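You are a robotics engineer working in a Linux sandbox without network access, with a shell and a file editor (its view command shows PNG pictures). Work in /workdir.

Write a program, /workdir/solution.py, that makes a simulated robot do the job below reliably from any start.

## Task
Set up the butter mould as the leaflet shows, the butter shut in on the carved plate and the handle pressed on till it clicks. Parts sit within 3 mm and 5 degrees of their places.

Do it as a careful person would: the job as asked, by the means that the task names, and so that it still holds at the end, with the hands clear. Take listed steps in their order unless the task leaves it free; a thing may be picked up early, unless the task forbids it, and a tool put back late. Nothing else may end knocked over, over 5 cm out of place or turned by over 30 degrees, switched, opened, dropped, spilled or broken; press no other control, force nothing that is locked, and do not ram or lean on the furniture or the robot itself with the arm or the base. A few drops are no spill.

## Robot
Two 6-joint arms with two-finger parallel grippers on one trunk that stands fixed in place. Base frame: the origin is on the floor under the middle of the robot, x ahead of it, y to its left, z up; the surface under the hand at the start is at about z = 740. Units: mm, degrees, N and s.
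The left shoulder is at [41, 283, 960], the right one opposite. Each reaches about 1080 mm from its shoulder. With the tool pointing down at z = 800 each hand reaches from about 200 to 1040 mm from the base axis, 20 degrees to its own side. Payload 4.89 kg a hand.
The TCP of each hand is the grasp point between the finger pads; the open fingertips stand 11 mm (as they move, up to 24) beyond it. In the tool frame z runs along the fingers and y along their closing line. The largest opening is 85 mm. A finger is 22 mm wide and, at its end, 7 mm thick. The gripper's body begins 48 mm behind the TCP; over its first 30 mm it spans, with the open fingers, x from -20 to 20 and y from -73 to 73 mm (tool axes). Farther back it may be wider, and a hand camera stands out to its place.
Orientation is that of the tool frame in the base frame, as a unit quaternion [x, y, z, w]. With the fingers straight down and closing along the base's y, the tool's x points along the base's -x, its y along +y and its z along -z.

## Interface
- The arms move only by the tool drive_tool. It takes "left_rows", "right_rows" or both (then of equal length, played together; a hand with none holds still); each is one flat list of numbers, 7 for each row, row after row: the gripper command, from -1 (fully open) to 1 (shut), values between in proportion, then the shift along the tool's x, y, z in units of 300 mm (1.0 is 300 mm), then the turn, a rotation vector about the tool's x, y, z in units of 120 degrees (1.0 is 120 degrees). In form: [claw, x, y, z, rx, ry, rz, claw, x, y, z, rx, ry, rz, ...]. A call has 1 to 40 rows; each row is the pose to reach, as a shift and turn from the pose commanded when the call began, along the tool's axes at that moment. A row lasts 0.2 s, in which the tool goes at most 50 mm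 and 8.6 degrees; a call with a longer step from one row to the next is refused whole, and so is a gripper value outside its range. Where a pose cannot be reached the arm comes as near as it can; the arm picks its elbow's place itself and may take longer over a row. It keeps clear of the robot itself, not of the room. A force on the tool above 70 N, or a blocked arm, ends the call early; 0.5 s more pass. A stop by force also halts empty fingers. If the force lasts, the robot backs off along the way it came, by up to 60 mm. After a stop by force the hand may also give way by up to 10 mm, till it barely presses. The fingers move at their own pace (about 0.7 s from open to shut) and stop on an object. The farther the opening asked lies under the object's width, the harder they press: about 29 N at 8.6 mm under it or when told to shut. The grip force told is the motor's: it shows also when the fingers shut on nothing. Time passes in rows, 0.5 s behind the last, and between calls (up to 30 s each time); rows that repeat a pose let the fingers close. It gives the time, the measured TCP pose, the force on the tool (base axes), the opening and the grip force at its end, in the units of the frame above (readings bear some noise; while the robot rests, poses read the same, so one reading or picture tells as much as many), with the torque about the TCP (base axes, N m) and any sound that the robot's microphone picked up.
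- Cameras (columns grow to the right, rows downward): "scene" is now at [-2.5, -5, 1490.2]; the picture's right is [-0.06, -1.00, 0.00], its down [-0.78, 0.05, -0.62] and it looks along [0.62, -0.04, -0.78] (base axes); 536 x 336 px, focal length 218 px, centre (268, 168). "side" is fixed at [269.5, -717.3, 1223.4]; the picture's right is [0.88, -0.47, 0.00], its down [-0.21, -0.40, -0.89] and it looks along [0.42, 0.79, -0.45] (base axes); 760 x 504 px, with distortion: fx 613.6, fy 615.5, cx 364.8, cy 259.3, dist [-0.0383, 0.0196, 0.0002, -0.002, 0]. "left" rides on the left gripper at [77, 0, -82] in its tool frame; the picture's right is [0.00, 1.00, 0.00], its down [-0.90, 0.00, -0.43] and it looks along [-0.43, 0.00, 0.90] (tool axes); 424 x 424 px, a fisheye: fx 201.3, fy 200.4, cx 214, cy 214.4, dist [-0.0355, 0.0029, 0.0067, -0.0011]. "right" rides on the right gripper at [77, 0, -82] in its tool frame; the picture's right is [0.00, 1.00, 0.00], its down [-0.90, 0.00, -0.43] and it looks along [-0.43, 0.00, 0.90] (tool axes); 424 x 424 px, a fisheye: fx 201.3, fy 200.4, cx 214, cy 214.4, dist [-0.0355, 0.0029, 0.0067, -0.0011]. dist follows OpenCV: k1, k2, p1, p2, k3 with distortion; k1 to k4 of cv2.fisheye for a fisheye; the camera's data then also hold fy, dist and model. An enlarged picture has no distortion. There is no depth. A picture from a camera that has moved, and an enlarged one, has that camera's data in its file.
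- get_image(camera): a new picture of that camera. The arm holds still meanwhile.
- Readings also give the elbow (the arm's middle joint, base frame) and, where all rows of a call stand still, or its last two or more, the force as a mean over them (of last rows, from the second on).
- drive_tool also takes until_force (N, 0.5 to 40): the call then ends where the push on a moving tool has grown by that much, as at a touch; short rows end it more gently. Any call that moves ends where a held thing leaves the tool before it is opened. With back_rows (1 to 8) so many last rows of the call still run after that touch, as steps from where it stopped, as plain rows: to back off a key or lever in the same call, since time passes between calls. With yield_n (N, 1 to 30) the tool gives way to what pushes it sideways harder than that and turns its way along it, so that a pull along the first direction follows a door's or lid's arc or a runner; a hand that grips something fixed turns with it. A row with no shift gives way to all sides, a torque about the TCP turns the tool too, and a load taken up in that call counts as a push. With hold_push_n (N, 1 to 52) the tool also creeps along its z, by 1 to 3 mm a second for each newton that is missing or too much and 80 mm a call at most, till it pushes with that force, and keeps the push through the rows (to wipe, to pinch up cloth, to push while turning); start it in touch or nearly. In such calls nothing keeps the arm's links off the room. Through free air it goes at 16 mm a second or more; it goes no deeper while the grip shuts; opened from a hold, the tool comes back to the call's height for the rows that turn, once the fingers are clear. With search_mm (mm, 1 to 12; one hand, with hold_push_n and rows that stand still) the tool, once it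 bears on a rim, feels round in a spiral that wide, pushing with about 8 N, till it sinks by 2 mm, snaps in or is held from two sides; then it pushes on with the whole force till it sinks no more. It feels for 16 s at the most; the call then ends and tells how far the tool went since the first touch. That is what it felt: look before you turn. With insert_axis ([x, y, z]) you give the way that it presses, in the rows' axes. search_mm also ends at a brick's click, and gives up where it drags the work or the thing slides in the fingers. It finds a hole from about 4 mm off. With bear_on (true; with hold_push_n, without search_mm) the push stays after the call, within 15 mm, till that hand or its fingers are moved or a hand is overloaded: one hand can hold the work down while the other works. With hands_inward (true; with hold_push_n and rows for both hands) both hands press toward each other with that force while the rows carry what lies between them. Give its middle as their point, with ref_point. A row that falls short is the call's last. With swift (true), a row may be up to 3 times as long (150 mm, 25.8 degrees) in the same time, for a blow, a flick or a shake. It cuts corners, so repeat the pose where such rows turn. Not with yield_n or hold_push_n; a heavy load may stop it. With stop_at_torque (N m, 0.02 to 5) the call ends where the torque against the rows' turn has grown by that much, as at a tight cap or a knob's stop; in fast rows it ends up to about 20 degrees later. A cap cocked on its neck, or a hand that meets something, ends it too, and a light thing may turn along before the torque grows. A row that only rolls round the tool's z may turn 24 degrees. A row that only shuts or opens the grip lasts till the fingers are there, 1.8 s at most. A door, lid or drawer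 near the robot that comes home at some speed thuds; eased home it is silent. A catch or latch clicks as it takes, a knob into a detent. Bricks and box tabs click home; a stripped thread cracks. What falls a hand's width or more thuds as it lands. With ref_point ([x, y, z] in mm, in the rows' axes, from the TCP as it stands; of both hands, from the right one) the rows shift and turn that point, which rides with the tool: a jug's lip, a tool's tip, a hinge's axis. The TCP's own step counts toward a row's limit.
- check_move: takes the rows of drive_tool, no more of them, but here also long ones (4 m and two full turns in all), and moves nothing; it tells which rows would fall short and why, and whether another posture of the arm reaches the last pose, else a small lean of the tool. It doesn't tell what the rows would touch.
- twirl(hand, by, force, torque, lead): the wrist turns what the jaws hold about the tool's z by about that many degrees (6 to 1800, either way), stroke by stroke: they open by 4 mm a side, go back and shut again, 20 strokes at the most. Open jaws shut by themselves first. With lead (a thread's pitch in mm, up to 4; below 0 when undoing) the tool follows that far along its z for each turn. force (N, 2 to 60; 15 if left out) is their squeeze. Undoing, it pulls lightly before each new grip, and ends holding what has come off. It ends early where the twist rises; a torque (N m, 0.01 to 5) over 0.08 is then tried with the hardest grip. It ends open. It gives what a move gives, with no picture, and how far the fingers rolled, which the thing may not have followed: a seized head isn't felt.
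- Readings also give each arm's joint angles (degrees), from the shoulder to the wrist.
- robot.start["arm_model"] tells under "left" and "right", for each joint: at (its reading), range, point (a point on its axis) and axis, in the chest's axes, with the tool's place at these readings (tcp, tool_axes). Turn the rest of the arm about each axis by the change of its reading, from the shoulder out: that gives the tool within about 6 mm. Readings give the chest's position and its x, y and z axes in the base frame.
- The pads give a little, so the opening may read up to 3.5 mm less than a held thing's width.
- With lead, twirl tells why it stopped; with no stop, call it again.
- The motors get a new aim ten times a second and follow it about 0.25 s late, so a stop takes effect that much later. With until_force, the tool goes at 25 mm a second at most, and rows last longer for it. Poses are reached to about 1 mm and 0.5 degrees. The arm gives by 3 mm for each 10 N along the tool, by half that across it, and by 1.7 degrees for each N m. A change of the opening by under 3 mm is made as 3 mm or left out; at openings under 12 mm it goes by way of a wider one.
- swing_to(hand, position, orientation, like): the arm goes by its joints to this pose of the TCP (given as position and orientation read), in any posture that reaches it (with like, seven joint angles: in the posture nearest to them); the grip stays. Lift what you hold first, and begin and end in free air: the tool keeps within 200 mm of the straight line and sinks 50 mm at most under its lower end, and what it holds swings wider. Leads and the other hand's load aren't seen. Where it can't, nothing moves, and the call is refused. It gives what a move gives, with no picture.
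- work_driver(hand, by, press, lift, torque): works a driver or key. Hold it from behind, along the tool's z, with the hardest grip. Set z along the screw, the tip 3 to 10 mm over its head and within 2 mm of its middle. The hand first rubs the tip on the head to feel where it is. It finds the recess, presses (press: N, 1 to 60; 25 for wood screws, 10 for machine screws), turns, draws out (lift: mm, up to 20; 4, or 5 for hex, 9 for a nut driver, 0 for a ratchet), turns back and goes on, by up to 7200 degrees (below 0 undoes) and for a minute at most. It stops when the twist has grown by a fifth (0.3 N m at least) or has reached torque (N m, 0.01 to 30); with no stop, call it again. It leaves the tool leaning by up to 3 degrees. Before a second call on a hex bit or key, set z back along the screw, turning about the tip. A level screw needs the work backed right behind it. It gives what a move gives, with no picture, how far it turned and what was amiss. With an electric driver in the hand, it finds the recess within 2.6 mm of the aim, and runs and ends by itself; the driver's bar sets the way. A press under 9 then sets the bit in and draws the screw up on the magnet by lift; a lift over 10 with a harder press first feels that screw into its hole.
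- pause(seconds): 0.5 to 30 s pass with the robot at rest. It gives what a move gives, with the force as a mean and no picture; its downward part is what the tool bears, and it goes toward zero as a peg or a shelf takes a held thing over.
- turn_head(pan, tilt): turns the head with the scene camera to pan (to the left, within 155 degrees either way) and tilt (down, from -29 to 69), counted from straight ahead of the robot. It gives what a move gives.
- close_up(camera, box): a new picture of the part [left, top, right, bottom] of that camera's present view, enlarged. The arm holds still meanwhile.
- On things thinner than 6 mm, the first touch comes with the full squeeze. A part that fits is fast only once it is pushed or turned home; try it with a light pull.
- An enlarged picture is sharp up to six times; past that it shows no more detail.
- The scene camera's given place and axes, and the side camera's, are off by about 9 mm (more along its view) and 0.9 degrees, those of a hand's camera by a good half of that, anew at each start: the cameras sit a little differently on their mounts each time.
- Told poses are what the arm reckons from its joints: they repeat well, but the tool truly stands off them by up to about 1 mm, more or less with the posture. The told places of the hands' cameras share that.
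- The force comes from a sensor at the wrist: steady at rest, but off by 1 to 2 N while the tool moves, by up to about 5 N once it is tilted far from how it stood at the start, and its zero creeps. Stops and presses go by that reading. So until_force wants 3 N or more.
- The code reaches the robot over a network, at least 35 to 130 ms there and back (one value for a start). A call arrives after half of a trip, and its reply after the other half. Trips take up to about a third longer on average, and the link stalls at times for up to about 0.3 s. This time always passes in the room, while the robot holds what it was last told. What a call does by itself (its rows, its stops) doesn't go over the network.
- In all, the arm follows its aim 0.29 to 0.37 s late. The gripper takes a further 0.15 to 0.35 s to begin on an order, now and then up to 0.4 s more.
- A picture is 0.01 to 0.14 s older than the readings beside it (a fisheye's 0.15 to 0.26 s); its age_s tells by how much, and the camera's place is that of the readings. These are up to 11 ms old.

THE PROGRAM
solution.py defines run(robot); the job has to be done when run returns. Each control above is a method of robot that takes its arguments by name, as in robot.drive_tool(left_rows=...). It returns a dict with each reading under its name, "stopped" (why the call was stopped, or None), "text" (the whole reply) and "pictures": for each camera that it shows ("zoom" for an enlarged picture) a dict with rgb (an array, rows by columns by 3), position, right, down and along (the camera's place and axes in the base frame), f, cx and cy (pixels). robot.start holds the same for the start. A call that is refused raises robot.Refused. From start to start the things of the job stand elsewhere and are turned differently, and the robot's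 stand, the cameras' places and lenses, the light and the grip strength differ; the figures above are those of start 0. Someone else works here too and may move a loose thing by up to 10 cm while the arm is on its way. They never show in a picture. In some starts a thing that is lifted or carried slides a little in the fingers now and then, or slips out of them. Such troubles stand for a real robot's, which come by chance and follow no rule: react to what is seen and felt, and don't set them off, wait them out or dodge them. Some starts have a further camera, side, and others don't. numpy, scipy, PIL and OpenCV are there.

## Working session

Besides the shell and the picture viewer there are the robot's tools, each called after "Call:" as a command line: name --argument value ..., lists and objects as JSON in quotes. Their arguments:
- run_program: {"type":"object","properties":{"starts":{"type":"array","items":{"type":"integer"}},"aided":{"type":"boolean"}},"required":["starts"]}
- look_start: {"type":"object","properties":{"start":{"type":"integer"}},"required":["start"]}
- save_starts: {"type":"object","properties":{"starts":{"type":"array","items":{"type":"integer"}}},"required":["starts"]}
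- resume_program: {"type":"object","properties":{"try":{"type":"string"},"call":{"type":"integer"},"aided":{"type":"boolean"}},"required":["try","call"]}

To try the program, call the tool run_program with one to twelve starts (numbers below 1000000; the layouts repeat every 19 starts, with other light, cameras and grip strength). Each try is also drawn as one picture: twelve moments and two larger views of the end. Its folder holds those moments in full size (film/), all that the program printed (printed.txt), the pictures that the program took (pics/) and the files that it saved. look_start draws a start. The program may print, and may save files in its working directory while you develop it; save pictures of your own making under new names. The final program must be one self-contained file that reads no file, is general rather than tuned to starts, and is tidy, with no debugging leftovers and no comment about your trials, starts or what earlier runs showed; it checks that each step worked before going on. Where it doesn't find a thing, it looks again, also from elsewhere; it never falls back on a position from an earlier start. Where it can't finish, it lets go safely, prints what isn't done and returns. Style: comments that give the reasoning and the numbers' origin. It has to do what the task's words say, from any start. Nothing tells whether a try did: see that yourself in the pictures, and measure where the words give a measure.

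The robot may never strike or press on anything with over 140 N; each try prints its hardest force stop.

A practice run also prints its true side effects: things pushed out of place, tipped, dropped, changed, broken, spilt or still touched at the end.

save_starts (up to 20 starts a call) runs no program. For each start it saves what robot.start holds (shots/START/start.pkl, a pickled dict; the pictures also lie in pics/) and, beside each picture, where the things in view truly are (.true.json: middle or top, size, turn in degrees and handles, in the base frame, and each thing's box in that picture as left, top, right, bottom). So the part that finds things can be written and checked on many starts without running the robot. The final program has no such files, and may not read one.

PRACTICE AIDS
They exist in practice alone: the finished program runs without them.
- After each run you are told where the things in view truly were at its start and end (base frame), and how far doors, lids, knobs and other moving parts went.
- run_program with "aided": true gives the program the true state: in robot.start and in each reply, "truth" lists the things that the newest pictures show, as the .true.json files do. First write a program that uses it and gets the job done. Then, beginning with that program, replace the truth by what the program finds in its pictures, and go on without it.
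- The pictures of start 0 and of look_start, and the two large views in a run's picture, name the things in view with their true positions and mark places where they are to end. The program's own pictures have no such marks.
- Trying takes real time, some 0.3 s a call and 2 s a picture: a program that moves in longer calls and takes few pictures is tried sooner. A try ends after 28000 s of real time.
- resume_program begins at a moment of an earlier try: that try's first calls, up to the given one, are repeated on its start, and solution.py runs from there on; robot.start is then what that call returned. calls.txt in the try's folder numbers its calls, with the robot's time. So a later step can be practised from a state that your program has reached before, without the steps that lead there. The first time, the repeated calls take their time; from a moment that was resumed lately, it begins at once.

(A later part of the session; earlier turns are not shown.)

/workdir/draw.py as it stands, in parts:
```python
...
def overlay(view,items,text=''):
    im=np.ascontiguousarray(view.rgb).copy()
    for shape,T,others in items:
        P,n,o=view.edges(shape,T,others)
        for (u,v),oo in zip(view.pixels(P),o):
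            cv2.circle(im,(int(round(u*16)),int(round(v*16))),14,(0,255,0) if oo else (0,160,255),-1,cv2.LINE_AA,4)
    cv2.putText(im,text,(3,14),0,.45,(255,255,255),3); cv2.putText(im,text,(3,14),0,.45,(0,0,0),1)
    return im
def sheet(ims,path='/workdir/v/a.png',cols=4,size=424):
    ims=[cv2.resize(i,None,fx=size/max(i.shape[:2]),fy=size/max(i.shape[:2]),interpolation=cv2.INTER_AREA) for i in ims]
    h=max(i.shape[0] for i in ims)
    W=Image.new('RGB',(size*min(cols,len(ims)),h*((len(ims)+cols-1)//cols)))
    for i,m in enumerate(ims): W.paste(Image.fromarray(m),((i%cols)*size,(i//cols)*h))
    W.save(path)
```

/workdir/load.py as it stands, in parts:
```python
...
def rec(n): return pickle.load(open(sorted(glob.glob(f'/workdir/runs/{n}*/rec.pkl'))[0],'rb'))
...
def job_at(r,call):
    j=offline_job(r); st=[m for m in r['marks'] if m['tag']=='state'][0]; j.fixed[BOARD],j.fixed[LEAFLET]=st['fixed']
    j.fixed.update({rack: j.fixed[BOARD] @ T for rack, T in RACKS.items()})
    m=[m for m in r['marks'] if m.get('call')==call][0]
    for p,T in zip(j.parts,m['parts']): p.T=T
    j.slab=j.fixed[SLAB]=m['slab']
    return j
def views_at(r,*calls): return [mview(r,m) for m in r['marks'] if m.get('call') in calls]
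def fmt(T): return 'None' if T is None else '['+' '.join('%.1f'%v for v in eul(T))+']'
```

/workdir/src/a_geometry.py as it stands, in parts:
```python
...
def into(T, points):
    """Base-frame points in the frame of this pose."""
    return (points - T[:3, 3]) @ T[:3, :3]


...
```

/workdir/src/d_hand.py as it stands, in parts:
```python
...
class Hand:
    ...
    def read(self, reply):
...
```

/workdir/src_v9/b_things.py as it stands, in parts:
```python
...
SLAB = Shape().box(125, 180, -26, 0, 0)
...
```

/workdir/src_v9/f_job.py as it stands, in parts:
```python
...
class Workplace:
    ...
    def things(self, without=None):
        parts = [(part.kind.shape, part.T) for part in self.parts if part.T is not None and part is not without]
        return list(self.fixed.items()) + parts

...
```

```bash
cd /workdir && cat src/d_hand.py; cat load.py draw.py t55.py devrun.py; ls runs | tail -20
```

```text
# ---------------------------------------------------------------- one hand

APPROACH = 50       # mm back along the fingers before and after a grip; the deepest grip is 22
RELEASE = 14        # mm by which the fingers open to let go
# High up before its own shoulder, a hand is clear of the table and of the other arm's work.
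PARKING = {1: (450, 400, 1100), -1: (450, -400, 1100)}


class Trouble(Exception):
    """A step that did not work."""


class Arm:
    """The arm's kinematics, to tell beforehand whether a pose can be held with room to spare."""

    def __init__(self, start, name):
        model = start["arm_model"][name]
        chest = pose(start["chest position"], np.array(start["chest axes"]).T)
        used = np.linalg.norm(model["axis"], axis=1) > 0.5
        self.axes = unit(np.array(model["axis"])[used] @ chest[:3, :3].T)
        self.points = apply(chest, model["point"])[used]
        self.tool = chest @ pose(model["tcp"], Rotation.from_matrix(np.array(model["tool_axes"]).T).as_matrix())
        self.at, self.limits = np.array(model["at"])[used], np.array(model["range"])[used]
        self.known = {}

    def forward(self, angles):
        """The tool's pose, and each joint's point and axis."""
        T, points, axes = np.eye(4), [], []
        turns = Rotation.from_rotvec(self.axes * np.radians(angles - self.at)[:, None]).as_matrix()
        for point, axis, R in zip(self.points, self.axes, turns):
            points.append(apply(T, point))
            axes.append(T[:3, :3] @ axis)
            T = T @ pose(point - R @ point, R)
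        return T @ self.tool, np.array(points), np.array(axes)

    def outward(self, T):
        """The level direction from the shoulder to this pose."""
        return unit((T[:3, 3] - self.points[1]) * (1, 1, 0))

    def solve(self, goal):
        """Joint angles for the goal in the posture of the start, or None."""
        angles = self.at
        for target in line(self.tool, goal, 150, 30) + [goal] * 6:
            T, points, axes = self.forward(angles)
            error = np.r_[(target - T)[:3, 3] / 300, untwist(target @ inv(T))[3:]]
            J = np.c_[np.cross(axes, T[:3, 3] - points) / 300, axes].T
            angles = angles + np.degrees(np.linalg.solve(J.T @ J + 1e-3 * np.eye(6), J.T @ error))
        return angles if np.linalg.norm(error) < 0.005 else None

    def knuckles(self, goal):
        """Middles of the wrist's housings with the tool at the goal; None if that is out of easy reach."""
        key = tuple(np.round(np.r_[goal[:3, 3] / 6, goal[:3, 1] * 20, goal[:3, 2] * 20]))
            self.known[key], angles = None, self.solve(goal)
            # 12 degrees short of a straight elbow leave 6 mm of reach to spare.
            if (angles is not None and 25 < angles[4] < 155
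                    and (angles > self.limits[:, 0] + 12).all() and (angles < self.limits[:, 1] - 12).all()):
                _, points, axes = self.forward(angles)
                wrist = points[4] + axes[4] * ((points[5] - points[4]) @ axes[4])
                knuckles = np.array([0.25 * points[2] + 0.75 * points[3], points[3], points[4], wrist])
                # Nearer than this to the line of the shoulders, the robot stops short of its own body.
                if np.linalg.norm((knuckles - self.points[1])[:, [0, 2]], axis=1).min() > 230:
                    self.known[key] = knuckles


class Hand:
    """One arm with its gripper and camera."""

    def __init__(self, robot, name):
        self.robot, self.name = robot, name
        self.side = 1 if name == "left" else -1
        self.arm = Arm(robot.start, name)
        # The part in the fingers, its pose in the tool's frame, and its width between the pads.
        self.load, self.held, self.width = None, None, 0
        self.read(robot.start)
        self.aim, self.asked, self.at_rest = self.pose, 85, True
        self.lens = robot.start["pictures"][name]
        self.told_mount = inv(self.pose) @ pose(self.lens["position"], camera_axes(self.lens))
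        self.mount, self.white, self.slab = self.told_mount, None, None

    def read(self, reply):
        def get(key):
            return np.array(reply[f"{self.name}_{key}"], float)

        self.reply = reply
        self.pose = pose(get("position"), Rotation.from_quat(get("orientation")).as_matrix())
        self.gap, self.squeeze = float(get("finger_gap")), float(get("finger_force"))
        # After a stop, or short of a pose that is out of reach, the robot counts on from where it is.
        if reply.get("stopped") or "out of reach" in reply.get("text", ""):
            self.aim = self.pose
        if self.load:
            self.load.T = self.pose @ self.held
            if not self.holds():
                part, self.load = self.load, None
                raise Trouble(f"the {part.kind.name} slipped out of the fingers")

    def holds(self):
        """Whether the part is between the fingers; with pads that give, the gap reads up to 3.5 mm under its width."""
        return self.gap > self.width - 4.5 and self.squeeze > 0.7

    def rows(self, poses):
        """The rows for these poses; they count from the pose last commanded."""
        claw = np.clip(1 - 2 * self.asked / 85, -1, 1)
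        steps = [untwist(inv(self.aim) @ T) for T in poses]
        return [float(v) for x in steps for v in (claw, *x[:3] / 300, *np.degrees(x[3:]) / 120)]

    def drive(self, poses, **options):
        """Runs through the poses; tells whether something stopped the hand on the way."""
        self.at_rest = False
        while poses:
            poses = line(self.aim, poses[0]) + poses[1:]
            # A call takes 40 rows, and a rotation vector is only of use well under half a turn.
            count = next((i for i, T in enumerate(poses[:40]) if apart(self.aim, T)[1] > 150), 40)
            batch, poses = poses[:count], poses[count:]
            reply = self.robot.drive_tool(**{f"{self.name}_rows": self.rows(batch)}, **options)
            self.aim = batch[-1]
            self.read(reply)
            if reply["stopped"]:
                return True
        return False

    def can_follow(self, *goals):
        """Asks the robot, which also knows where its own body and its other arm are."""
        poses = [T for a, b in zip((self.aim, *goals), goals) for T in line(a, b, 300, 50)]
        return "fall short" not in self.robot.check_move(**{f"{self.name}_rows": self.rows(poses)})["text"]

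    def go(self, *goals, step=45.0, rest=True):
        """A move through free air; with rest, the arm stands still enough for a picture at its end."""
        for retries in range(3, -1, -1):
            # The repeat of each goal keeps the arm from cutting the corner.
            legs = [line(a, b, step) + [b] for a, b in zip((self.aim, *goals), goals)]
            if not self.drive([T for leg in legs for T in leg] + [goals[-1]] * (2 if rest else 0)):
                break
            # The robot also reports a loss when the thing only shifts in the fingers.
            if not retries or "left the tool" not in self.reply["stopped"]:
                raise Trouble(f"the {self.name} hand was stopped on its way")
            goals = goals[np.argmin([min(sum(apart(self.pose, T)) for T in leg) for leg in legs]):]
        distance, degrees = apart(self.pose, goals[-1])
        if distance > 12 or degrees > 5:
            self.aim = self.pose
            raise Trouble(f"the {self.name} hand could not get to its place")
        if rest:
            # The arm ignores up to 1 mm of its aim; more than that is an error left by a stop.
            self.aim = self.aim @ twist(untwist(inv(self.aim) @ self.pose) * (1 if distance > 1 else 0.5))
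            self.at_rest = True

    def feel(self, *goals, newtons, step=3.0):
        """Goes by the goals till it meets this force; tells whether it was stopped."""
        return self.drive([T for a, b in zip((self.aim, *goals), goals) for T in line(a, b, step, 1.5) + [b]],
                          until_force=newtons)

    def grip(self, gap):
        self.asked = gap
        # The first finger to touch may nudge the thing, which the robot takes for losing it.
        for _ in range(3):
            if not self.drive([self.aim]):
                break

    def grip_softly(self, span):
        """Butter pushes back with 2.3 N for each mm of the gap, and dents from 7 N on; 2 to 4 N hold it well.

        A long closing may overshoot on so soft a thing. So the fingers come up to it in two of their shortest
        steps (2.7 mm are made as 3), aimed 2.5 mm under its span. If it turns and gives, they begin anew."""
        for _ in range(8):
            self.grip(span + 3.5)
            self.grip(self.gap - 2.7)
            self.grip(self.gap - 2.7)
            span = self.gap + self.squeeze / 2.3
            if self.squeeze > 1.5 or span < self.width - 4:
                break

    def let_go(self):
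        self.load = None
        self.grip(min(85, self.gap + RELEASE))
        self.go(backed(self.aim, APPROACH), step=20, rest=False)

    def settle(self):
        """Lets the arm come to rest, as a picture is up to 0.26 s older than its readings."""
        if not self.at_rest:
            self.read(self.robot.pause(seconds=0.5))
            self.at_rest = True

    def view(self, points, mount=None):
        """An enlarged picture that takes in these points."""
        self.settle()
        mount = self.mount if mount is None else mount
        pixels = project(self.lens, self.pose @ mount, points)
        # Past 60 degrees off the axis an undistorted picture is stretched beyond use.
        size = np.array(self.lens["rgb"].shape[1::-1])
        low = np.clip(pixels.min(0), 0.1 * size, 0.8 * size)
        high = np.clip(pixels.max(0), low + 0.1 * size, 0.9 * size)
        picture = self.robot.close_up(camera=self.name, box=[int(v) for v in (*low, *high)])["pictures"]["zoom"]
        # The camera's axes are told ten times finer than the tool's.
        tool = pose(self.pose[:3, 3], camera_axes(picture) @ self.told_mount[:3, :3].T)
        self.pose = tool
        return View(picture, tool @ mount, [(gripper(round(self.gap), False), tool)], self.white)
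import pickle,time,glob,sys
for f in sorted(glob.glob('/workdir/src/*.py')): exec(open(f).read())
from draw import *
np.set_printoptions(precision=2,suppress=True,linewidth=200)
def eul(T): return np.r_[T[:3,3],Rotation.from_matrix(T[:3,:3]).as_euler('xyz',degrees=True)]
def rec(n): return pickle.load(open(sorted(glob.glob(f'/workdir/runs/{n}*/rec.pkl'))[0],'rb'))
def mview(r,m): return View(r['log'][m['call']-1][2]['pictures']['zoom'],m['camera'],[(gripper(round(m['gap']),False),m['tool'])],m['white'])
import json
def truth(s):
    d={}
    for f in glob.glob(f'/workdir/shots/{s%19}/pics/*.true.json'):
        j=json.load(open(f)); j=j if isinstance(j,list) else j.get('things',j)
        for t in j: d[t['name']]=t
    return d
NAMES={'carved plate':'carved plate','long side':'long mould side','short end':'short mould end','butter':'cold butter pat','presser':'mould presser','handle':'presser handle'}
def offline_job(r):
    j=Job.__new__(Job); j.parts=[Part(k,s) for k,s in STEPS]; j.busy=None
    j.furnish([m for m in r['marks'] if m['tag']=='state'][0]['slab'])
    return j
def job_at(r,call):
    j=offline_job(r); st=[m for m in r['marks'] if m['tag']=='state'][0]; j.fixed[BOARD],j.fixed[LEAFLET]=st['fixed']
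    j.fixed.update({rack: j.fixed[BOARD] @ T for rack, T in RACKS.items()})
    m=[m for m in r['marks'] if m.get('call')==call][0]
    for p,T in zip(j.parts,m['parts']): p.T=T
    j.slab=j.fixed[SLAB]=m['slab']
    return j
def views_at(r,*calls): return [mview(r,m) for m in r['marks'] if m.get('call') in calls]
def fmt(T): return 'None' if T is None else '['+' '.join('%.1f'%v for v in eul(T))+']'
import numpy as np, cv2
from PIL import Image
def overlay(view,items,text=''):
    im=np.ascontiguousarray(view.rgb).copy()
    for shape,T,others in items:
        P,n,o=view.edges(shape,T,others)
        for (u,v),oo in zip(view.pixels(P),o):
            cv2.circle(im,(int(round(u*16)),int(round(v*16))),14,(0,255,0) if oo else (0,160,255),-1,cv2.LINE_AA,4)
    cv2.putText(im,text,(3,14),0,.45,(255,255,255),3); cv2.putText(im,text,(3,14),0,.45,(0,0,0),1)
    return im
def sheet(ims,path='/workdir/v/a.png',cols=4,size=424):
    ims=[cv2.resize(i,None,fx=size/max(i.shape[:2]),fy=size/max(i.shape[:2]),interpolation=cv2.INTER_AREA) for i in ims]
    h=max(i.shape[0] for i in ims)
    W=Image.new('RGB',(size*min(cols,len(ims)),h*((len(ims)+cols-1)//cols)))
    for i,m in enumerate(ims): W.paste(Image.fromarray(m),((i%cols)*size,(i//cols)*h))
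    W.save(path)
exec(open('load.py').read())
TOP=Shape().box(125,180,-0.01,0,0)
out=[]
for d in sorted(glob.glob('runs/03[7-9]_*')+glob.glob('runs/04[017]_*')+glob.glob('runs/058_*'))[int(sys.argv[1])::2]:
    try: r=rec(d[5:]+'/../'+d[5:])
    except Exception as e: continue
    if not [m for m in r['marks'] if m['tag']=='state']: continue
    # per-hand calibrated slab from the log
    cal={}
    for l in open(d+'/log.txt'):
        if ' calibrate ' in l and 'True' in l:
            v=[float(x) for x in l.split('slab [')[1].split(']')[0].split()]; cal[l.split()[3]]=pose(v[:3],turn(Z,v[5]))
    for m in r['marks']:
        if m['tag'].endswith('/insert') and 'camera' in m:
            v=mview(r,m); j=job_at(r,m['call']); S=cal[m['name']]
            e=into(S,v.eye); f=(np.abs(e[:2])-(62.5,90))/(e[2]+26)
            ax=[i for i in (0,1) if 0<f[i]<0.25]
            if not ax: continue
            others=[t for t in j.things() if t[0] is not SLAB]
            P,_,o=v.edges(SLAB,S,others); n=(into(S,P)[:,2]<-25).sum()
            if n<5: continue
            A=fit([v],SLAB,S,others,freedom=(3,3,.5,.05,.05,1),reach=4)
            i=ax[0]; sg=np.sign(e[i])
            # brightness across the flank
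            q=into(S,P)[into(S,P)[:,2]<-25]; 
            def b(dz,dn): 
                p=q.copy(); p[:,2]=dz; p[:,i]+=sg*dn; return np.median(sample(v.rgb,v.pixels(apply(S,p))[None])[0].mean(1))
            out.append((d,m['call'],i,f[i],sg*into(S,A[:3,3])[i],support([v],SLAB,A,others),b(0,-3),b(-13,0),b(-26,3)))
            print(d[5:],m['call'],'xy'[i],'f %.2f n %d shift %.1f sup %.2f top %.0f flank %.0f out %.0f'%(f[i],n,*out[-1][4:]),flush=True)
def eul(T): return np.r_[T[:3,3],Rotation.from_matrix(T[:3,:3]).as_euler('xyz',degrees=True)]
def fmt(T): return 'None' if T is None else '['+' '.join('%.1f'%v for v in eul(T))+']'
np.set_printoptions(precision=2,suppress=True,linewidth=200)
import time, traceback
_view=Hand.view
def view(self,*a,**k):
    v=_view(self,*a,**k); self.robot.marks.append(dict(tag=self.robot.tag,call=len(self.robot.log),camera=v.camera,tool=v.hand[0][1],gap=self.gap,white=self.white,name=self.name,held=self.held,
        parts=[None if p.T is None else p.T.copy() for p in JOB[0].parts],slab=JOB[0].slab)); return v
Hand.view=view
JOB=[]; LAST={}
def _log(job,*a):
    r=job.robot
    with open('log.txt','a') as f: print('%3d %5.0f'%(len(r.log),r.clock),*a,file=f)
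def _wrap(name,after=None):
    f=getattr(Job,name)
    def g(self,*a,**k):
        old=self.robot.tag; self.robot.tag=old+'/'+name; t=time.process_time(); LAST.clear() if name in('inspect','sight_load','sight_slab') else 0
        try:
            out=f(self,*a,**k)
            if after: _log(self,name,after(self,out,*a),'cpu %.0f'%(time.process_time()-t))
            return out
        except Trouble as e:
            _log(self,name,'TROUBLE',e,_last()); NT[0]+=1
            if NT[0]>LIMIT: raise Enough()
            raise
        finally: self.robot.tag=old
    setattr(Job,name,g)
def _spy(name):
    f=globals()[name]
    def g(*a,**k):
        out=f(*a,**k); LAST[name[:3]]=round(float(out),2); return out
    globals()[name]=g
_spy('support'); _spy('colour_match')
_cm=colour_match
def colour_match(views,kind,T,others=()):
    LAST['_']=(views,kind,T,others); return _cm(views,kind,T,others)
def _last():
    d=dict(LAST)
    if '_' in d:
        views,kind,T,o=d.pop('_'); P=apply(T,kind.shape.core); c=[]
        for v in views:
            Q=P[v.shows(P,o)]
            if len(Q): c+=list(np.log(sample(blur(v.rgb.astype(np.float32),1),v.pixels(Q)[None])[0]/v.white+.01))
        if c:
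            c=np.array(c); d['rgb']=' '.join('%.2f'%x for x in np.percentile(np.c_[c[:,0]-c[:,1],c[:,2]-c[:,1],c[:,1]],[15,85],axis=0).T.ravel())
    return d
class Enough(Exception): pass
NT=[0]; LIMIT=5
def _rel(j,p): 
    if p.T is None: return 'None'
    e=inv(j.slab@p.seat)@p.T
    return 'seat'+fmt(e) if np.linalg.norm(e[:2,3])<25 else fmt(p.T)
_wrap('calibrate',lambda j,o,h:f'{h.name} {o} {fmt(inv(h.told_mount)@h.mount)} slab {fmt(j.slab)} white {h.white}')
def _stock(j,o):
    j.robot.marks.append(dict(tag='state',slab=j.slab,fixed=[j.fixed[BOARD],j.fixed[LEAFLET]]))
    return f'board {fmt(inv(j.slab)@j.fixed[BOARD])} leaflet {fmt(inv(j.slab)@j.fixed[LEAFLET])} '+' '.join(p.kind.name+fmt(p.T) for p in j.parts if p.kind not in(LONG_SIDE,SHORT_END))
_wrap('take_stock',_stock)
_wrap('inspect',lambda j,o,p,*a:f'{p.kind.name} {o} {_rel(j,p)} {_last()}')
_wrap('find'); _wrap('search',lambda j,o,p,*a:p.kind.name+' '.join(fmt(T) for T in o[:3])); _wrap('follow_slab',lambda j,o:fmt(j.slab))
_wrap('shove',lambda j,o,p:fmt(p.T))
_wrap('plan',lambda j,t,p:t and f'{t.hand.name} seat={t.to_seat} up={t.up} roll={t.roll} w={t.width} open={t.opening} lean={angle(t.pick[:3,2],-Z):.0f} yaw={yaw_of(t.pick):.0f} held={fmt(t.held)}')
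_wrap('pick_up',lambda j,o,p,t:f'gap {t.hand.gap} {t.hand.squeeze} N')
_wrap('sight_load',lambda j,o,h,*a:f'held {fmt(h.held)} {_rel(j,h.load)} {_last()} F {h.reply[h.name+"_force"][2]} sq {h.squeeze}')
_wrap('sight_slab',lambda j,o,h,*a:f'{fmt(inv(h.slab)@j.slab)} {_last()}' )
_wrap('insert',lambda *a:''); _wrap('set_down',lambda *a:''); _wrap('recover',lambda *a:''); _wrap('press',lambda j,*a:j.clicked)
_wrap('astray',lambda j,o:[p.kind.name for p in o]+[_rel(j,p) for p in j.parts if p.done])
_wrap('square_up',lambda j,o:f'{j.busy.name}')
_init=Job.__init__
def init(self,robot): JOB[:]=[self]; _init(self,robot)
Job.__init__=init
_run=run
def run(robot):
    import harness
    robot=harness.Rec(robot); robot.tag=''
    try: (globals().get('job') or _run)(robot)
    except Enough: print('ENOUGH')
    except Exception: print(traceback.format_exc())
    robot.save()
045_start6
045_start7
046_start0
046_start15
046_start16
046_start3
046_start6
046_start7
047_start1001
047_start1002
047_start1003
047_start1004
047_start1005
047_start1006
058_start1003
058_start2021
058_start2079
058_start2104
058_start2154
058_start2187
```

```bash
cd /workdir && cat src/e_plan.py; cat chk.py
```

```text
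# ---------------------------------------------------------------- planning

LIFT = 30           # mm straight up after a grip, which clears the racks
HOVER = 22          # mm over the first possible touch, in case the part has slid down in the fingers
CLEARANCE = 1.5     # mm between the fingers and what is not to be gripped; the arm is true to about 1
SLACK = 6           # mm that a part may be let go higher than planned, if it sits deeper in the fingers


class Room:
    """The (shape, pose) things that a hand and its load have to keep clear of."""

    def __init__(self, things):
        self.things = things
        self.clouds = [apply(T, shape.points) for shape, T in things]
        self.bounds = [(cloud.min(0) - (6, 6, 200), cloud.max(0) + 6) for cloud in self.clouds]

    def touches(self, shape, T, margin):
        """Convex solids overlap only where an edge of one runs through the other."""
        cloud = apply(T, shape.points)
        low, high = cloud.min(0) - margin, cloud.max(0) + margin
        for thing, theirs, (a, b) in zip(self.things, self.clouds, self.bounds):
            if (a < high).all() and (b > low).all():
                mine = cloud[((cloud > a - margin) & (cloud < b + margin)).all(1)]
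                theirs = theirs[((theirs > low) & (theirs < high)).all(1)]
                if (depth_in([thing], mine) > -margin).any() or (depth_in([(shape, T)], theirs) > -margin).any():
                    return True
        return False

    def admits(self, hand, T):
        """Whether the arm reaches the pose with its wrist (62 mm about each housing) in free air,
        and not under the other hand."""
        knuckles = hand.arm.knuckles(T)
        return (knuckles is not None and depth_in(self.things, knuckles).max() < -62 - 10
                and np.linalg.norm((knuckles - PARKING[-hand.side])[:, :2], axis=1).min() > 220)

    def route(self, hand, goal):
        """Waypoints to the goal, as low as is safe, since what slips out should not fall far."""
        # The fingers open or close on the way, and grow longer as they close.
        fingers = {gripper(round(hand.gap)), gripper(round(hand.gap if hand.load else hand.asked))}

        def free(a, b, margin):
            poses = [T for T in line(a, b, 15, 6) if min(apart(T, end)[0] for end in (hand.aim, goal)) > 20]
            return not any(any(self.touches(shape, T, margin) for shape in fingers) or hand.load
                           and self.touches(hand.load.kind.shape, T @ hand.held, 1.4 * margin) for T in poses)

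        def aloft(T, z, inward):
            """Over T; nearer to the shoulder where the arm is too short for that."""
            tries = (moved(T, (z - T[2, 3]) * Z - d * hand.arm.outward(T)) for d in range(inward, 200, 10))
            return next((U for U in tries if hand.arm.knuckles(U) is not None), T)

        if not hand.load and free(hand.aim, goal, 10):
            return [goal]
        # Margins for the ways up, across and down. Close beside something the upright ones have to be narrow,
        # and where the hand is all but touching, straight up is still the best way out.
        margins = (10, 10, 10), (0.5, 10, 0.5), (-30, 10, 0.5)
        for margins, rise, inward in itertools.product(margins, range(0, 260, 20), (0, 60)):
            z = max(hand.aim[2, 3], goal[2, 3]) + rise
            way = [hand.aim, aloft(hand.aim, z, inward), aloft(goal, z, inward), goal]
            if all(map(free, way, way[1:], margins)):
                return way[1:]
        raise Trouble(f"the {hand.name} hand has no clear way")


@cache
def grasps(kind, grip):
    """The ways to hold a part by one pair of faces: tool poses in its frame, and a cost for a poor hold."""
    shape, frame = kind.shape, turn(Z, grip.about_z) @ turn(X, grip.about_x)
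    axis, plane, span = frame[:, 1], frame.T[[0, 2]], np.arange(-150, 151)

    def solid(offset):
        points = grid(span, span) @ plane + (grip.middle + offset) * axis
        return depth_in([(shape, np.eye(4))], points).reshape(len(span), -1) > 0

    faces = solid(1.2 - grip.width / 2) & solid(grip.width / 2 - 1.2)
    wider = solid(-3 - grip.width / 2) | solid(grip.width / 2 + 3)
    # Each point stands for 5.5 mm2. The pad's rim alone is no hold, and its last row stays free,
    # since in a deeper grip the palm hides a wall's far end.
    pad = grid(np.linspace(-9.6, 9.6, 8), [0], np.arange(-1, -24, -2.0))
    tools, costs = [], []
    for degrees in range(0, 360, 6):
        R = frame @ turn(Y, degrees)
        across, _, deep = np.abs(shape.points @ R).max(0)
        tips = grid(np.arange(-(across // 9), across // 9 + 1) * 9, [grip.middle],
                    np.arange(-(deep // 2), deep // 2 + 1) * 2) @ R.T
        touch, blocked = (mask[tuple(np.round((tips[:, None] + points @ R.T) @ plane.T - span[0]).astype(int).T)].T
                          for mask, points in ((faces, pad), (wider, pad + 2 * Z)))
        good = ((touch.sum(1) > 5) & touch[:, np.abs(pad[:, 0]) < 5].any(1)
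                & ~touch[:, pad[:, 2] < -22].any(1) & ~blocked.any(1))
        tips, touch = tips[good], touch[good]
        contact = touch @ pad / touch.sum(1)[:, None]
        # A hold far from the centre of mass lets the part turn between the pads.
        lever = np.linalg.norm(np.cross(tips + contact @ R.T - shape.core.mean(0), axis), axis=1)
        cost = 2 * np.exp(-5.5 * touch.sum(1) / 200) + (lever / (15 if kind.soft else 50)) ** 2 + contact[:, 2] / 200
        for flip in (np.eye(3), turn(Z, 180)):
            tools += [pose(tip - tip_reach(grip.width) * R[:, 2], R @ flip) for tip in tips]
            costs += list(cost)
    return np.array(tools), np.array(costs)


def steps_to_upright(kind, up):
    """How many times a part with this side up has to be set down before it stands as in the mould.

    The fingers can't span its length, so it is only ever turned about y or z, a quarter at a time."""
    if (abs(up[2]) if kind.soft else up[2]) > 0.75:
        return 0
    return 1 if (up[2] > -0.5 if kind.round else abs(up[0]) > 0.75) else 2


def resting_side(kind, up):
    """The side that comes up when a part held with this side up is let go on a flat top."""
    return max((rest @ R for rest in kind.rests for R in kind.likenesses), key=lambda side: side @ up)


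@dataclass
class Transfer:
    """One pick and place: to the seat, or else to a free spot, to turn the part over or fetch it nearer."""
    hand: Hand
    to_seat: bool
    pick: np.ndarray     # the tool's pose
    held: np.ndarray     # the part's pose in the tool's frame
    up: np.ndarray       # the side of the part that is to end up on top
    roll: float          # degrees by which the pads meet the part askew
    width: float         # of the part between the pads, once they lie flat on it
    span: float          # of the part along the closing line, as it lies
    opening: int


class Planner:
    """Finds the cheapest transfers that take a part at pose T to its seat, or a step toward that."""

    def __init__(self, kind, T, seat, room, spots, may_fetch=True):
        self.kind, self.T, self.seat, self.room, self.spots = kind, T, seat, room, spots
        self.may_fetch = may_fetch

    def leads_on(self, T, hands, may_fetch):
        """Whether there would be a transfer with the part at this other pose."""
        return any(Planner(self.kind, T, self.seat, self.room, self.spots, may_fetch).transfers(hands))

    def aims(self, up, by_edges, roll):
        """(to the seat or not, the side to end on top, the cost of the steps still to come)."""
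        kind, steps = self.kind, steps_to_upright(self.kind, up)
        # With a finger under one edge it can only be set down on the other, and tips flat when let go.
        fetch = [(False, up if by_edges else resting_side(kind, up), 3.5 + 2.5 * steps)] if self.may_fetch else []
        if by_edges:
            return fetch
        sides = [Z, resting_side(kind, X), resting_side(kind, -X)] + ([] if kind.round else [-Z])
        return ([(True, side, 0) for side in ([Z, -Z] if kind.soft else [Z]) if not roll]
                + [(False, side, 2.5 + 2.5 * steps_to_upright(kind, side))
                   for side in sides if steps_to_upright(kind, side) < steps] + fetch)

    def options(self):
        """(cost, the part's pose, the tool's in its frame, width, roll, aim), the cheapest first."""
        kind, found = self.kind, []
        variants = [(self.T @ pose(R=spin), 0, grip) for grip in kind.grips
                    for spin in (kind.likenesses if kind.round else [np.eye(3)])]
        if self.may_fetch and not kind.round:
            # The pads may have to meet a tilted part askew. That is too unsure a hold for the seat,
            # and by more than 16 degrees they would squeeze it out.
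            variants += [(self.T, roll, grip) for grip in kind.grips for roll in (-16, -8, 8, 16)]
        for T, roll, grip in variants:
            tools, poor = grasps(kind, grip)
            # Askew, one face lies lower, and its finger has to reach that much deeper.
            tools = tools @ pose((0, 0, grip.width / 2 * np.sin(np.radians(abs(roll)))))
            tools[:, :3] = Rotation.from_rotvec(np.radians(roll) * tools[:, :3, 0]).as_matrix() @ tools[:, :3]

            def lean(up, spare):
                """The tool's lean with this side of the part up; endless where it reaches far under the part."""
                local = up @ tools[:, :3]
                lowest = local[:, 3] + (local[:, :3] @ gripper(grip.width).hull.T).min(1)
                clear = (lowest > (kind.shape.points @ up).min() + spare) & (np.abs(local[:, 1]) < 0.6)
                return np.where(clear, np.degrees(np.arccos(np.clip(-local[:, 2], -1, 1))), np.inf)

            picking = lean(T[2, :3], -8)
            # With the camera toward the robot the wrist is in the middle of its range.
            base = poor + abs(roll) / 10 + 0.5 * (picking / 30) ** 2 + 0.15 * tools[:, :3, 0] @ T[0, :3]
            for to_seat, up, extra in self.aims(T[2, :3], grip.about_x % 90, roll):
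                placing = lean(up, CLEARANCE)
                cost = base + extra + (1.2 if to_seat else 0.2) * (placing / 30) * (placing / 30 + 0.4)
                usable = (picking < 63) & (placing < (41 if to_seat else 63))
                found += [(cost[i], T, tools[i], grip.width, roll, to_seat, up) for i in np.flatnonzero(usable)]
        return sorted(found, key=lambda option: option[0])

    def can_release(self, tool, width):
        return not any(self.room.touches(gripper(round(width) + wider), backed(tool, d), CLEARANCE)
                       for wider, d in ((RELEASE, 0), (0, 0), (RELEASE, 25), (RELEASE, APPROACH)))

    def fall(self, place, width, most):
        """How far above its place the tool has to stop for the fingers to open freely; None if too far."""
        return next((rise for rise in range(most + 1) if self.can_release(moved(place, rise * Z), width)), None)

    def goals(self, hand, to_seat, up, held, width, start, slack=0):
        """Poses of the part in which the hand that holds it so can set it down; the handiest first."""
        kind, G = self.kind, inv(held)
        if to_seat:
            groups = [[T for T in (self.seat @ pose(R=R) for R in kind.likenesses) if T[2, :3] @ up > 0.9]]
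        else:
            foot = (kind.shape.points @ up).min()
            groups = ([pose(spot - foot * Z, turn(Z, a) @ swing(up, Z)) for a in range(0, 360, 30)]
                      for spot in self.spots)
        for group in groups:
            for T in sorted(group, key=lambda T: abs(yaw_of(T @ G)) + 0.6 * abs(yaw_of(T @ G) - yaw_of(start))):
                low, high = moved(T @ G, to_seat * kind.fall * Z), moved(T @ G, (to_seat * kind.entry + HOVER) * Z)
                # A plan keeps some reach to spare, since the part never sits in the fingers quite as planned.
                spare = 2 * (SLACK - slack) * hand.arm.outward(high)
                if (self.can_release(moved(low, slack * Z), width)
                        and self.room.admits(hand, low) and self.room.admits(hand, moved(high, spare))):
                    yield T

    def transfers(self, hands):
        shape = self.kind.shape
        itself, fits_in_hand = Room([(shape, np.eye(4))]), {}
        for _, T, G, width, roll, to_seat, up in self.options():
            pick, span = T @ G, round(np.ptp(shape.points @ G[:3, 1])) if roll else width
            if G.tobytes() not in fits_in_hand:
                fits_in_hand[G.tobytes()] = not itself.touches(gripper(span + 3), G, -0.5)
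            if not fits_in_hand[G.tobytes()] or self.room.touches(gripper(span), pick, CLEARANCE):
                continue
            able = [hand for hand in hands
                    if all(self.room.admits(hand, U) for U in (pick, backed(pick, APPROACH), moved(pick, LIFT * Z)))]
            openings = (opening for opening in (min(85, span + 24), span + 10) if span + 10 <= opening <= 85
                        and not any(self.room.touches(gripper(opening), backed(pick, d), 1.5) for d in (0, 25, 50)))
            opening = next(openings, None) if able else None
            for hand in able if opening else ():
                if next(self.goals(hand, to_seat, up, inv(G), width, pick), None) is not None:
                    yield Transfer(hand, to_seat, pick, inv(G), up, roll, width, span, opening)

    def pushes(self, hands):
        """(hand, the tool's pose behind the part, the part's shift) for all that shut fingers could do."""
        shape, T, fingers = self.kind.shape, self.T, gripper(0)
        centre, itself = apply(T, shape.core.mean(0)), Room([(shape, T)])
        heading = np.degrees(np.arctan2(*T[1::-1, np.argmin(np.abs(T[2, :2]))]))
        heights = (apply(T, shape.hull)[:, 2].min() + 5, centre[2] - 2)
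        # Upright; leaning back for more reach; leaning to either side, to get in beside something tall.
        leans = np.eye(3), turn(Y, -35), turn(X, -25), turn(X, 25)
        for lean, way, yaw, z in itertools.product(leans, range(0, 360, 45), (0, 90), heights):
            way, R = turn(Z, heading + way) @ X, lean @ tool_down((heading + way + yaw + 90) % 180 - 90)
            behind = (pose((*centre[:2], z) - back * way - tip_reach(0) * R[:, 2], R) for back in range(10, 120, 2))
            start = next((U for U in behind if not itself.touches(fingers, U, 5)), None)
            if start is None or any(self.room.touches(fingers, backed(start, d), CLEARANCE) for d in (0, 25, APPROACH)):
                continue
            able = [hand for hand in hands if all(self.room.admits(hand, backed(start, d)) for d in (0, APPROACH))]
            for distance in range(10, 90, 10):
                end = moved(start, (distance + 6) * way)
                able = [hand for hand in able if self.room.admits(hand, end)]
                if not able or self.room.touches(fingers, end, CLEARANCE):
                    break
                if distance in (20, 40, 80):
                    yield able[0], start, distance * way

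    def shoves(self, hands):
        """First the shortest pushes along a free way that lead to a transfer. Then any toward a free spot
        that meet no more than a rack or the board, since a part that leans on these rides up on them."""
        def free(shift, things):
            return (np.linalg.norm((self.T[:3, 3] + shift - self.seat[:3, 3])[:2]) < 300 and not any(
                sticks_in(self.kind.shape, moved(self.T, share * shift), things) for share in np.linspace(0, 1, 9)))

        @cache
        def helps(*shift):
            return free(np.array(shift), self.room.things) and self.leads_on(moved(self.T, shift), hands, True)

        pushes = sorted(self.pushes(hands), key=lambda push: np.linalg.norm(push[2]).round())
        yield from (push for push in pushes if helps(*push[2]))
        loose = [thing for thing in self.room.things if thing[0] not in (BOARD, *RACKS)]
        target = (*self.spots, self.seat[:3, 3])[0]
        pushes.sort(key=lambda push: np.linalg.norm(self.T[:3, 3] + push[2] - target))
        yield from (push for push in pushes if free(push[2], loose))
# chk.py run...: summary of logs
import sys,glob,re
for n in sys.argv[1:]:
    f=(glob.glob(f'/workdir/runs/{n}*/log.txt')+glob.glob(f'/workdir/runs/{n}*/printed.txt'))[0]; print('==',f)
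    for l in open(f):
        l=l.rstrip()
        if re.search(r'sight_slab \[|pick_up gap|(insert|recover|set_down)  cpu|^Looking',l): continue
        m=re.search(r"'sup': ([\d.]+)",l); c=re.search(r"'col': ([\d.]+)",l)
        if 'TROUBLE' not in l and m and float(m[1])>=0.85 and not(c and float(c[1])<0.7) and re.search(r'sight_load|inspect .* seat\[',l): continue
        print(l[:230])
```

```bash
cd /workdir && cat runs/058_start2187/log.txt | cut -c1-200; cat > t57.py <<'E'
exec(open('load.py').read())
r=rec('058_start2187')
ims=[]
for c in (73,103,83,85,88):
    j=job_at(r,c); v=views_at(r,c)[0]
    print(c,fmt(j.slab),into(j.slab,v.eye))
    ims.append(overlay(v,[(SLAB,j.slab,[t for t in j.things() if t[0] is not SLAB])],str(c)))
sheet(ims,cols=3,size=600)
E
python3 t57.py
```

```text
 11    20 calibrate left True [2.6 -2.0 -1.7 0.2 0.5 0.4] slab [784.6 49.4 778.6 -0.0 -0.0 -0.1] white [245.5 231.5 224.5] cpu 1
 18    37 calibrate right True [3.0 0.2 -2.7 0.2 0.0 -0.2] slab [785.0 49.3 778.4 -0.0 0.0 -0.2] white [193.5 194.  194. ] cpu 0
 35    67 take_stock board [50.1 -0.7 -38.0 0.0 0.0 0.1] leaflet [294.9 59.8 -38.0 0.0 0.0 3.0] carved plate[695.7 -134.2 761.2 0.4 0.2 167.5] butter[833.5 -92.6 769.3 -1.2 -0.5 14.0] presser[950.4 -2
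 40   101 inspect carved plate True [696.0 -134.4 761.3 -0.0 0.1 167.4] {'sup': 1.0, 'col': 0.99, 'rgb': '0.31 0.38 -0.42 -0.32 -0.71 -0.46'} cpu 0
 41   101 plan right seat=True up=[0. 0. 1.] roll=0 w=46 open=70 lean=0 yaw=-13 held=[-0.0 0.0 23.6 180.0 0.0 0.0] cpu 4
 47   115 sight_load held [-0.4 -0.0 24.5 -179.9 -0.1 0.2] [696.1 -134.5 790.9 0.3 -0.1 167.3] {'col': 0.59, 'sup': 1.0, 'rgb': '0.21 0.37 -0.39 -0.14 -0.88 -0.54'} F 0.1 sq 36.2 cpu 1
 47   115 pick_up gap 46.4 36.2 N cpu 1
   [48] stopped in row 8 (right hand): the held thing left the tool
 48   118 insert TROUBLE the carved plate slipped out of the fingers {'col': 0.59, 'sup': 1.0, 'rgb': '0.21 0.37 -0.39 -0.14 -0.88 -0.54'}
 50   120 recover  cpu 0
 56   130 search carved plate[731.4 -72.8 761.1 0.0 -0.3 -3.3] cpu 8
 63   153 inspect carved plate True [731.8 -72.5 761.1 0.0 -0.1 -3.1] {'sup': 1.0, 'col': 0.93, 'rgb': '0.30 0.39 -0.46 -0.30 -0.72 -0.41'} cpu 1
 64   153 plan right seat=True up=[0. 0. 1.] roll=0 w=46 open=70 lean=0 yaw=-3 held=[-27.0 0.0 23.6 180.0 0.0 180.0] cpu 1
 70   164 sight_load held [-27.2 -0.0 23.7 179.9 0.0 -179.7] [731.9 -72.5 791.2 -0.1 0.5 -3.8] {'col': 0.21, 'sup': 1.0, 'rgb': '0.08 0.29 -0.28 -0.16 -0.71 -0.27'} F -0.1 sq 35.8 cpu 1
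 70   164 pick_up gap 46.4 35.8 N cpu 1
 72   169 sight_load held [-28.2 -0.0 25.0 179.9 0.9 -179.8] seat[-1.1 0.8 28.5 -0.1 -0.9 179.9] {'col': 0.72, 'sup': 1.0, 'rgb': '0.22 0.48 -0.48 -0.30 -1.38 -0.57'} F 0.4 sq 35.8 cpu 1
 73   169 sight_slab TROUBLE the slab is not where it was {'sup': 0.64}
 73   169 insert TROUBLE the slab is not where it was {'sup': 0.64}
 77   179 sight_load held [-27.3 -0.0 23.9 179.8 0.1 -179.7] [584.0 119.5 772.6 -0.2 0.8 -0.1] {'col': 0.3, 'sup': 1.0, 'rgb': '0.22 0.28 -0.27 -0.14 -0.65 -0.41'} F 0.2 sq 35.7 cpu 1
 80   185 set_down  cpu 3
 80   185 recover  cpu 3
 88   203 follow_slab [779.0 48.8 778.5 0.0 0.0 -0.2] cpu 1
 93   214 inspect carved plate True [584.5 119.5 748.6 -0.1 0.0 0.1] {'sup': 1.0, 'col': 1.0, 'rgb': '0.32 0.39 -0.43 -0.35 -0.79 -0.54'} cpu 0
 94   214 plan left seat=True up=[0. 0. 1.] roll=0 w=46 open=70 lean=0 yaw=0 held=[0.0 0.0 23.6 180.0 0.0 180.0] cpu 1
100   225 sight_load held [-0.3 0.0 23.9 179.8 0.3 -179.9] [584.1 119.6 778.6 -0.4 0.1 0.1] {'col': 0.46, 'sup': 1.0, 'rgb': '0.21 0.33 -0.36 -0.12 -0.90 -0.53'} F -2.1 sq 35.6 cpu 1
100   225 pick_up gap 46.4 35.6 N cpu 1
102   230 sight_load held [-0.4 -0.1 24.1 179.8 0.2 179.9] seat[-0.3 0.3 29.8 0.0 -0.1 0.1] {'col': 0.93, 'sup': 1.0, 'rgb': '0.35 0.50 -0.49 -0.40 -1.52 -0.66'} F -1.8 sq 35.5 cpu 1
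103   230 sight_slab TROUBLE the slab is not where it was {'sup': 0.45}
103   230 insert TROUBLE the slab is not where it was {'sup': 0.45}
   [106] stopped in row 5 (left hand): the held thing left the tool
106   236 set_down TROUBLE the carved plate slipped out of the fingers {'sup': 0.45}
73 [785.0 49.3 778.4 -0.0 0.0 -0.2] [  2.45 104.27 137.52]
103 [779.0 48.8 778.5 0.0 0.0 -0.2] [ -2.39 -79.51 138.12]
83 [785.0 49.3 778.4 -0.0 0.0 -0.2] [-46.07 169.59 329.95]
85 [785.0 49.3 778.4 -0.0 0.0 -0.2] [-175.56   -0.19  329.63]
88 [785.0 49.3 778.4 -0.0 0.0 -0.2] [ -44.61 -170.63  328.71]
```

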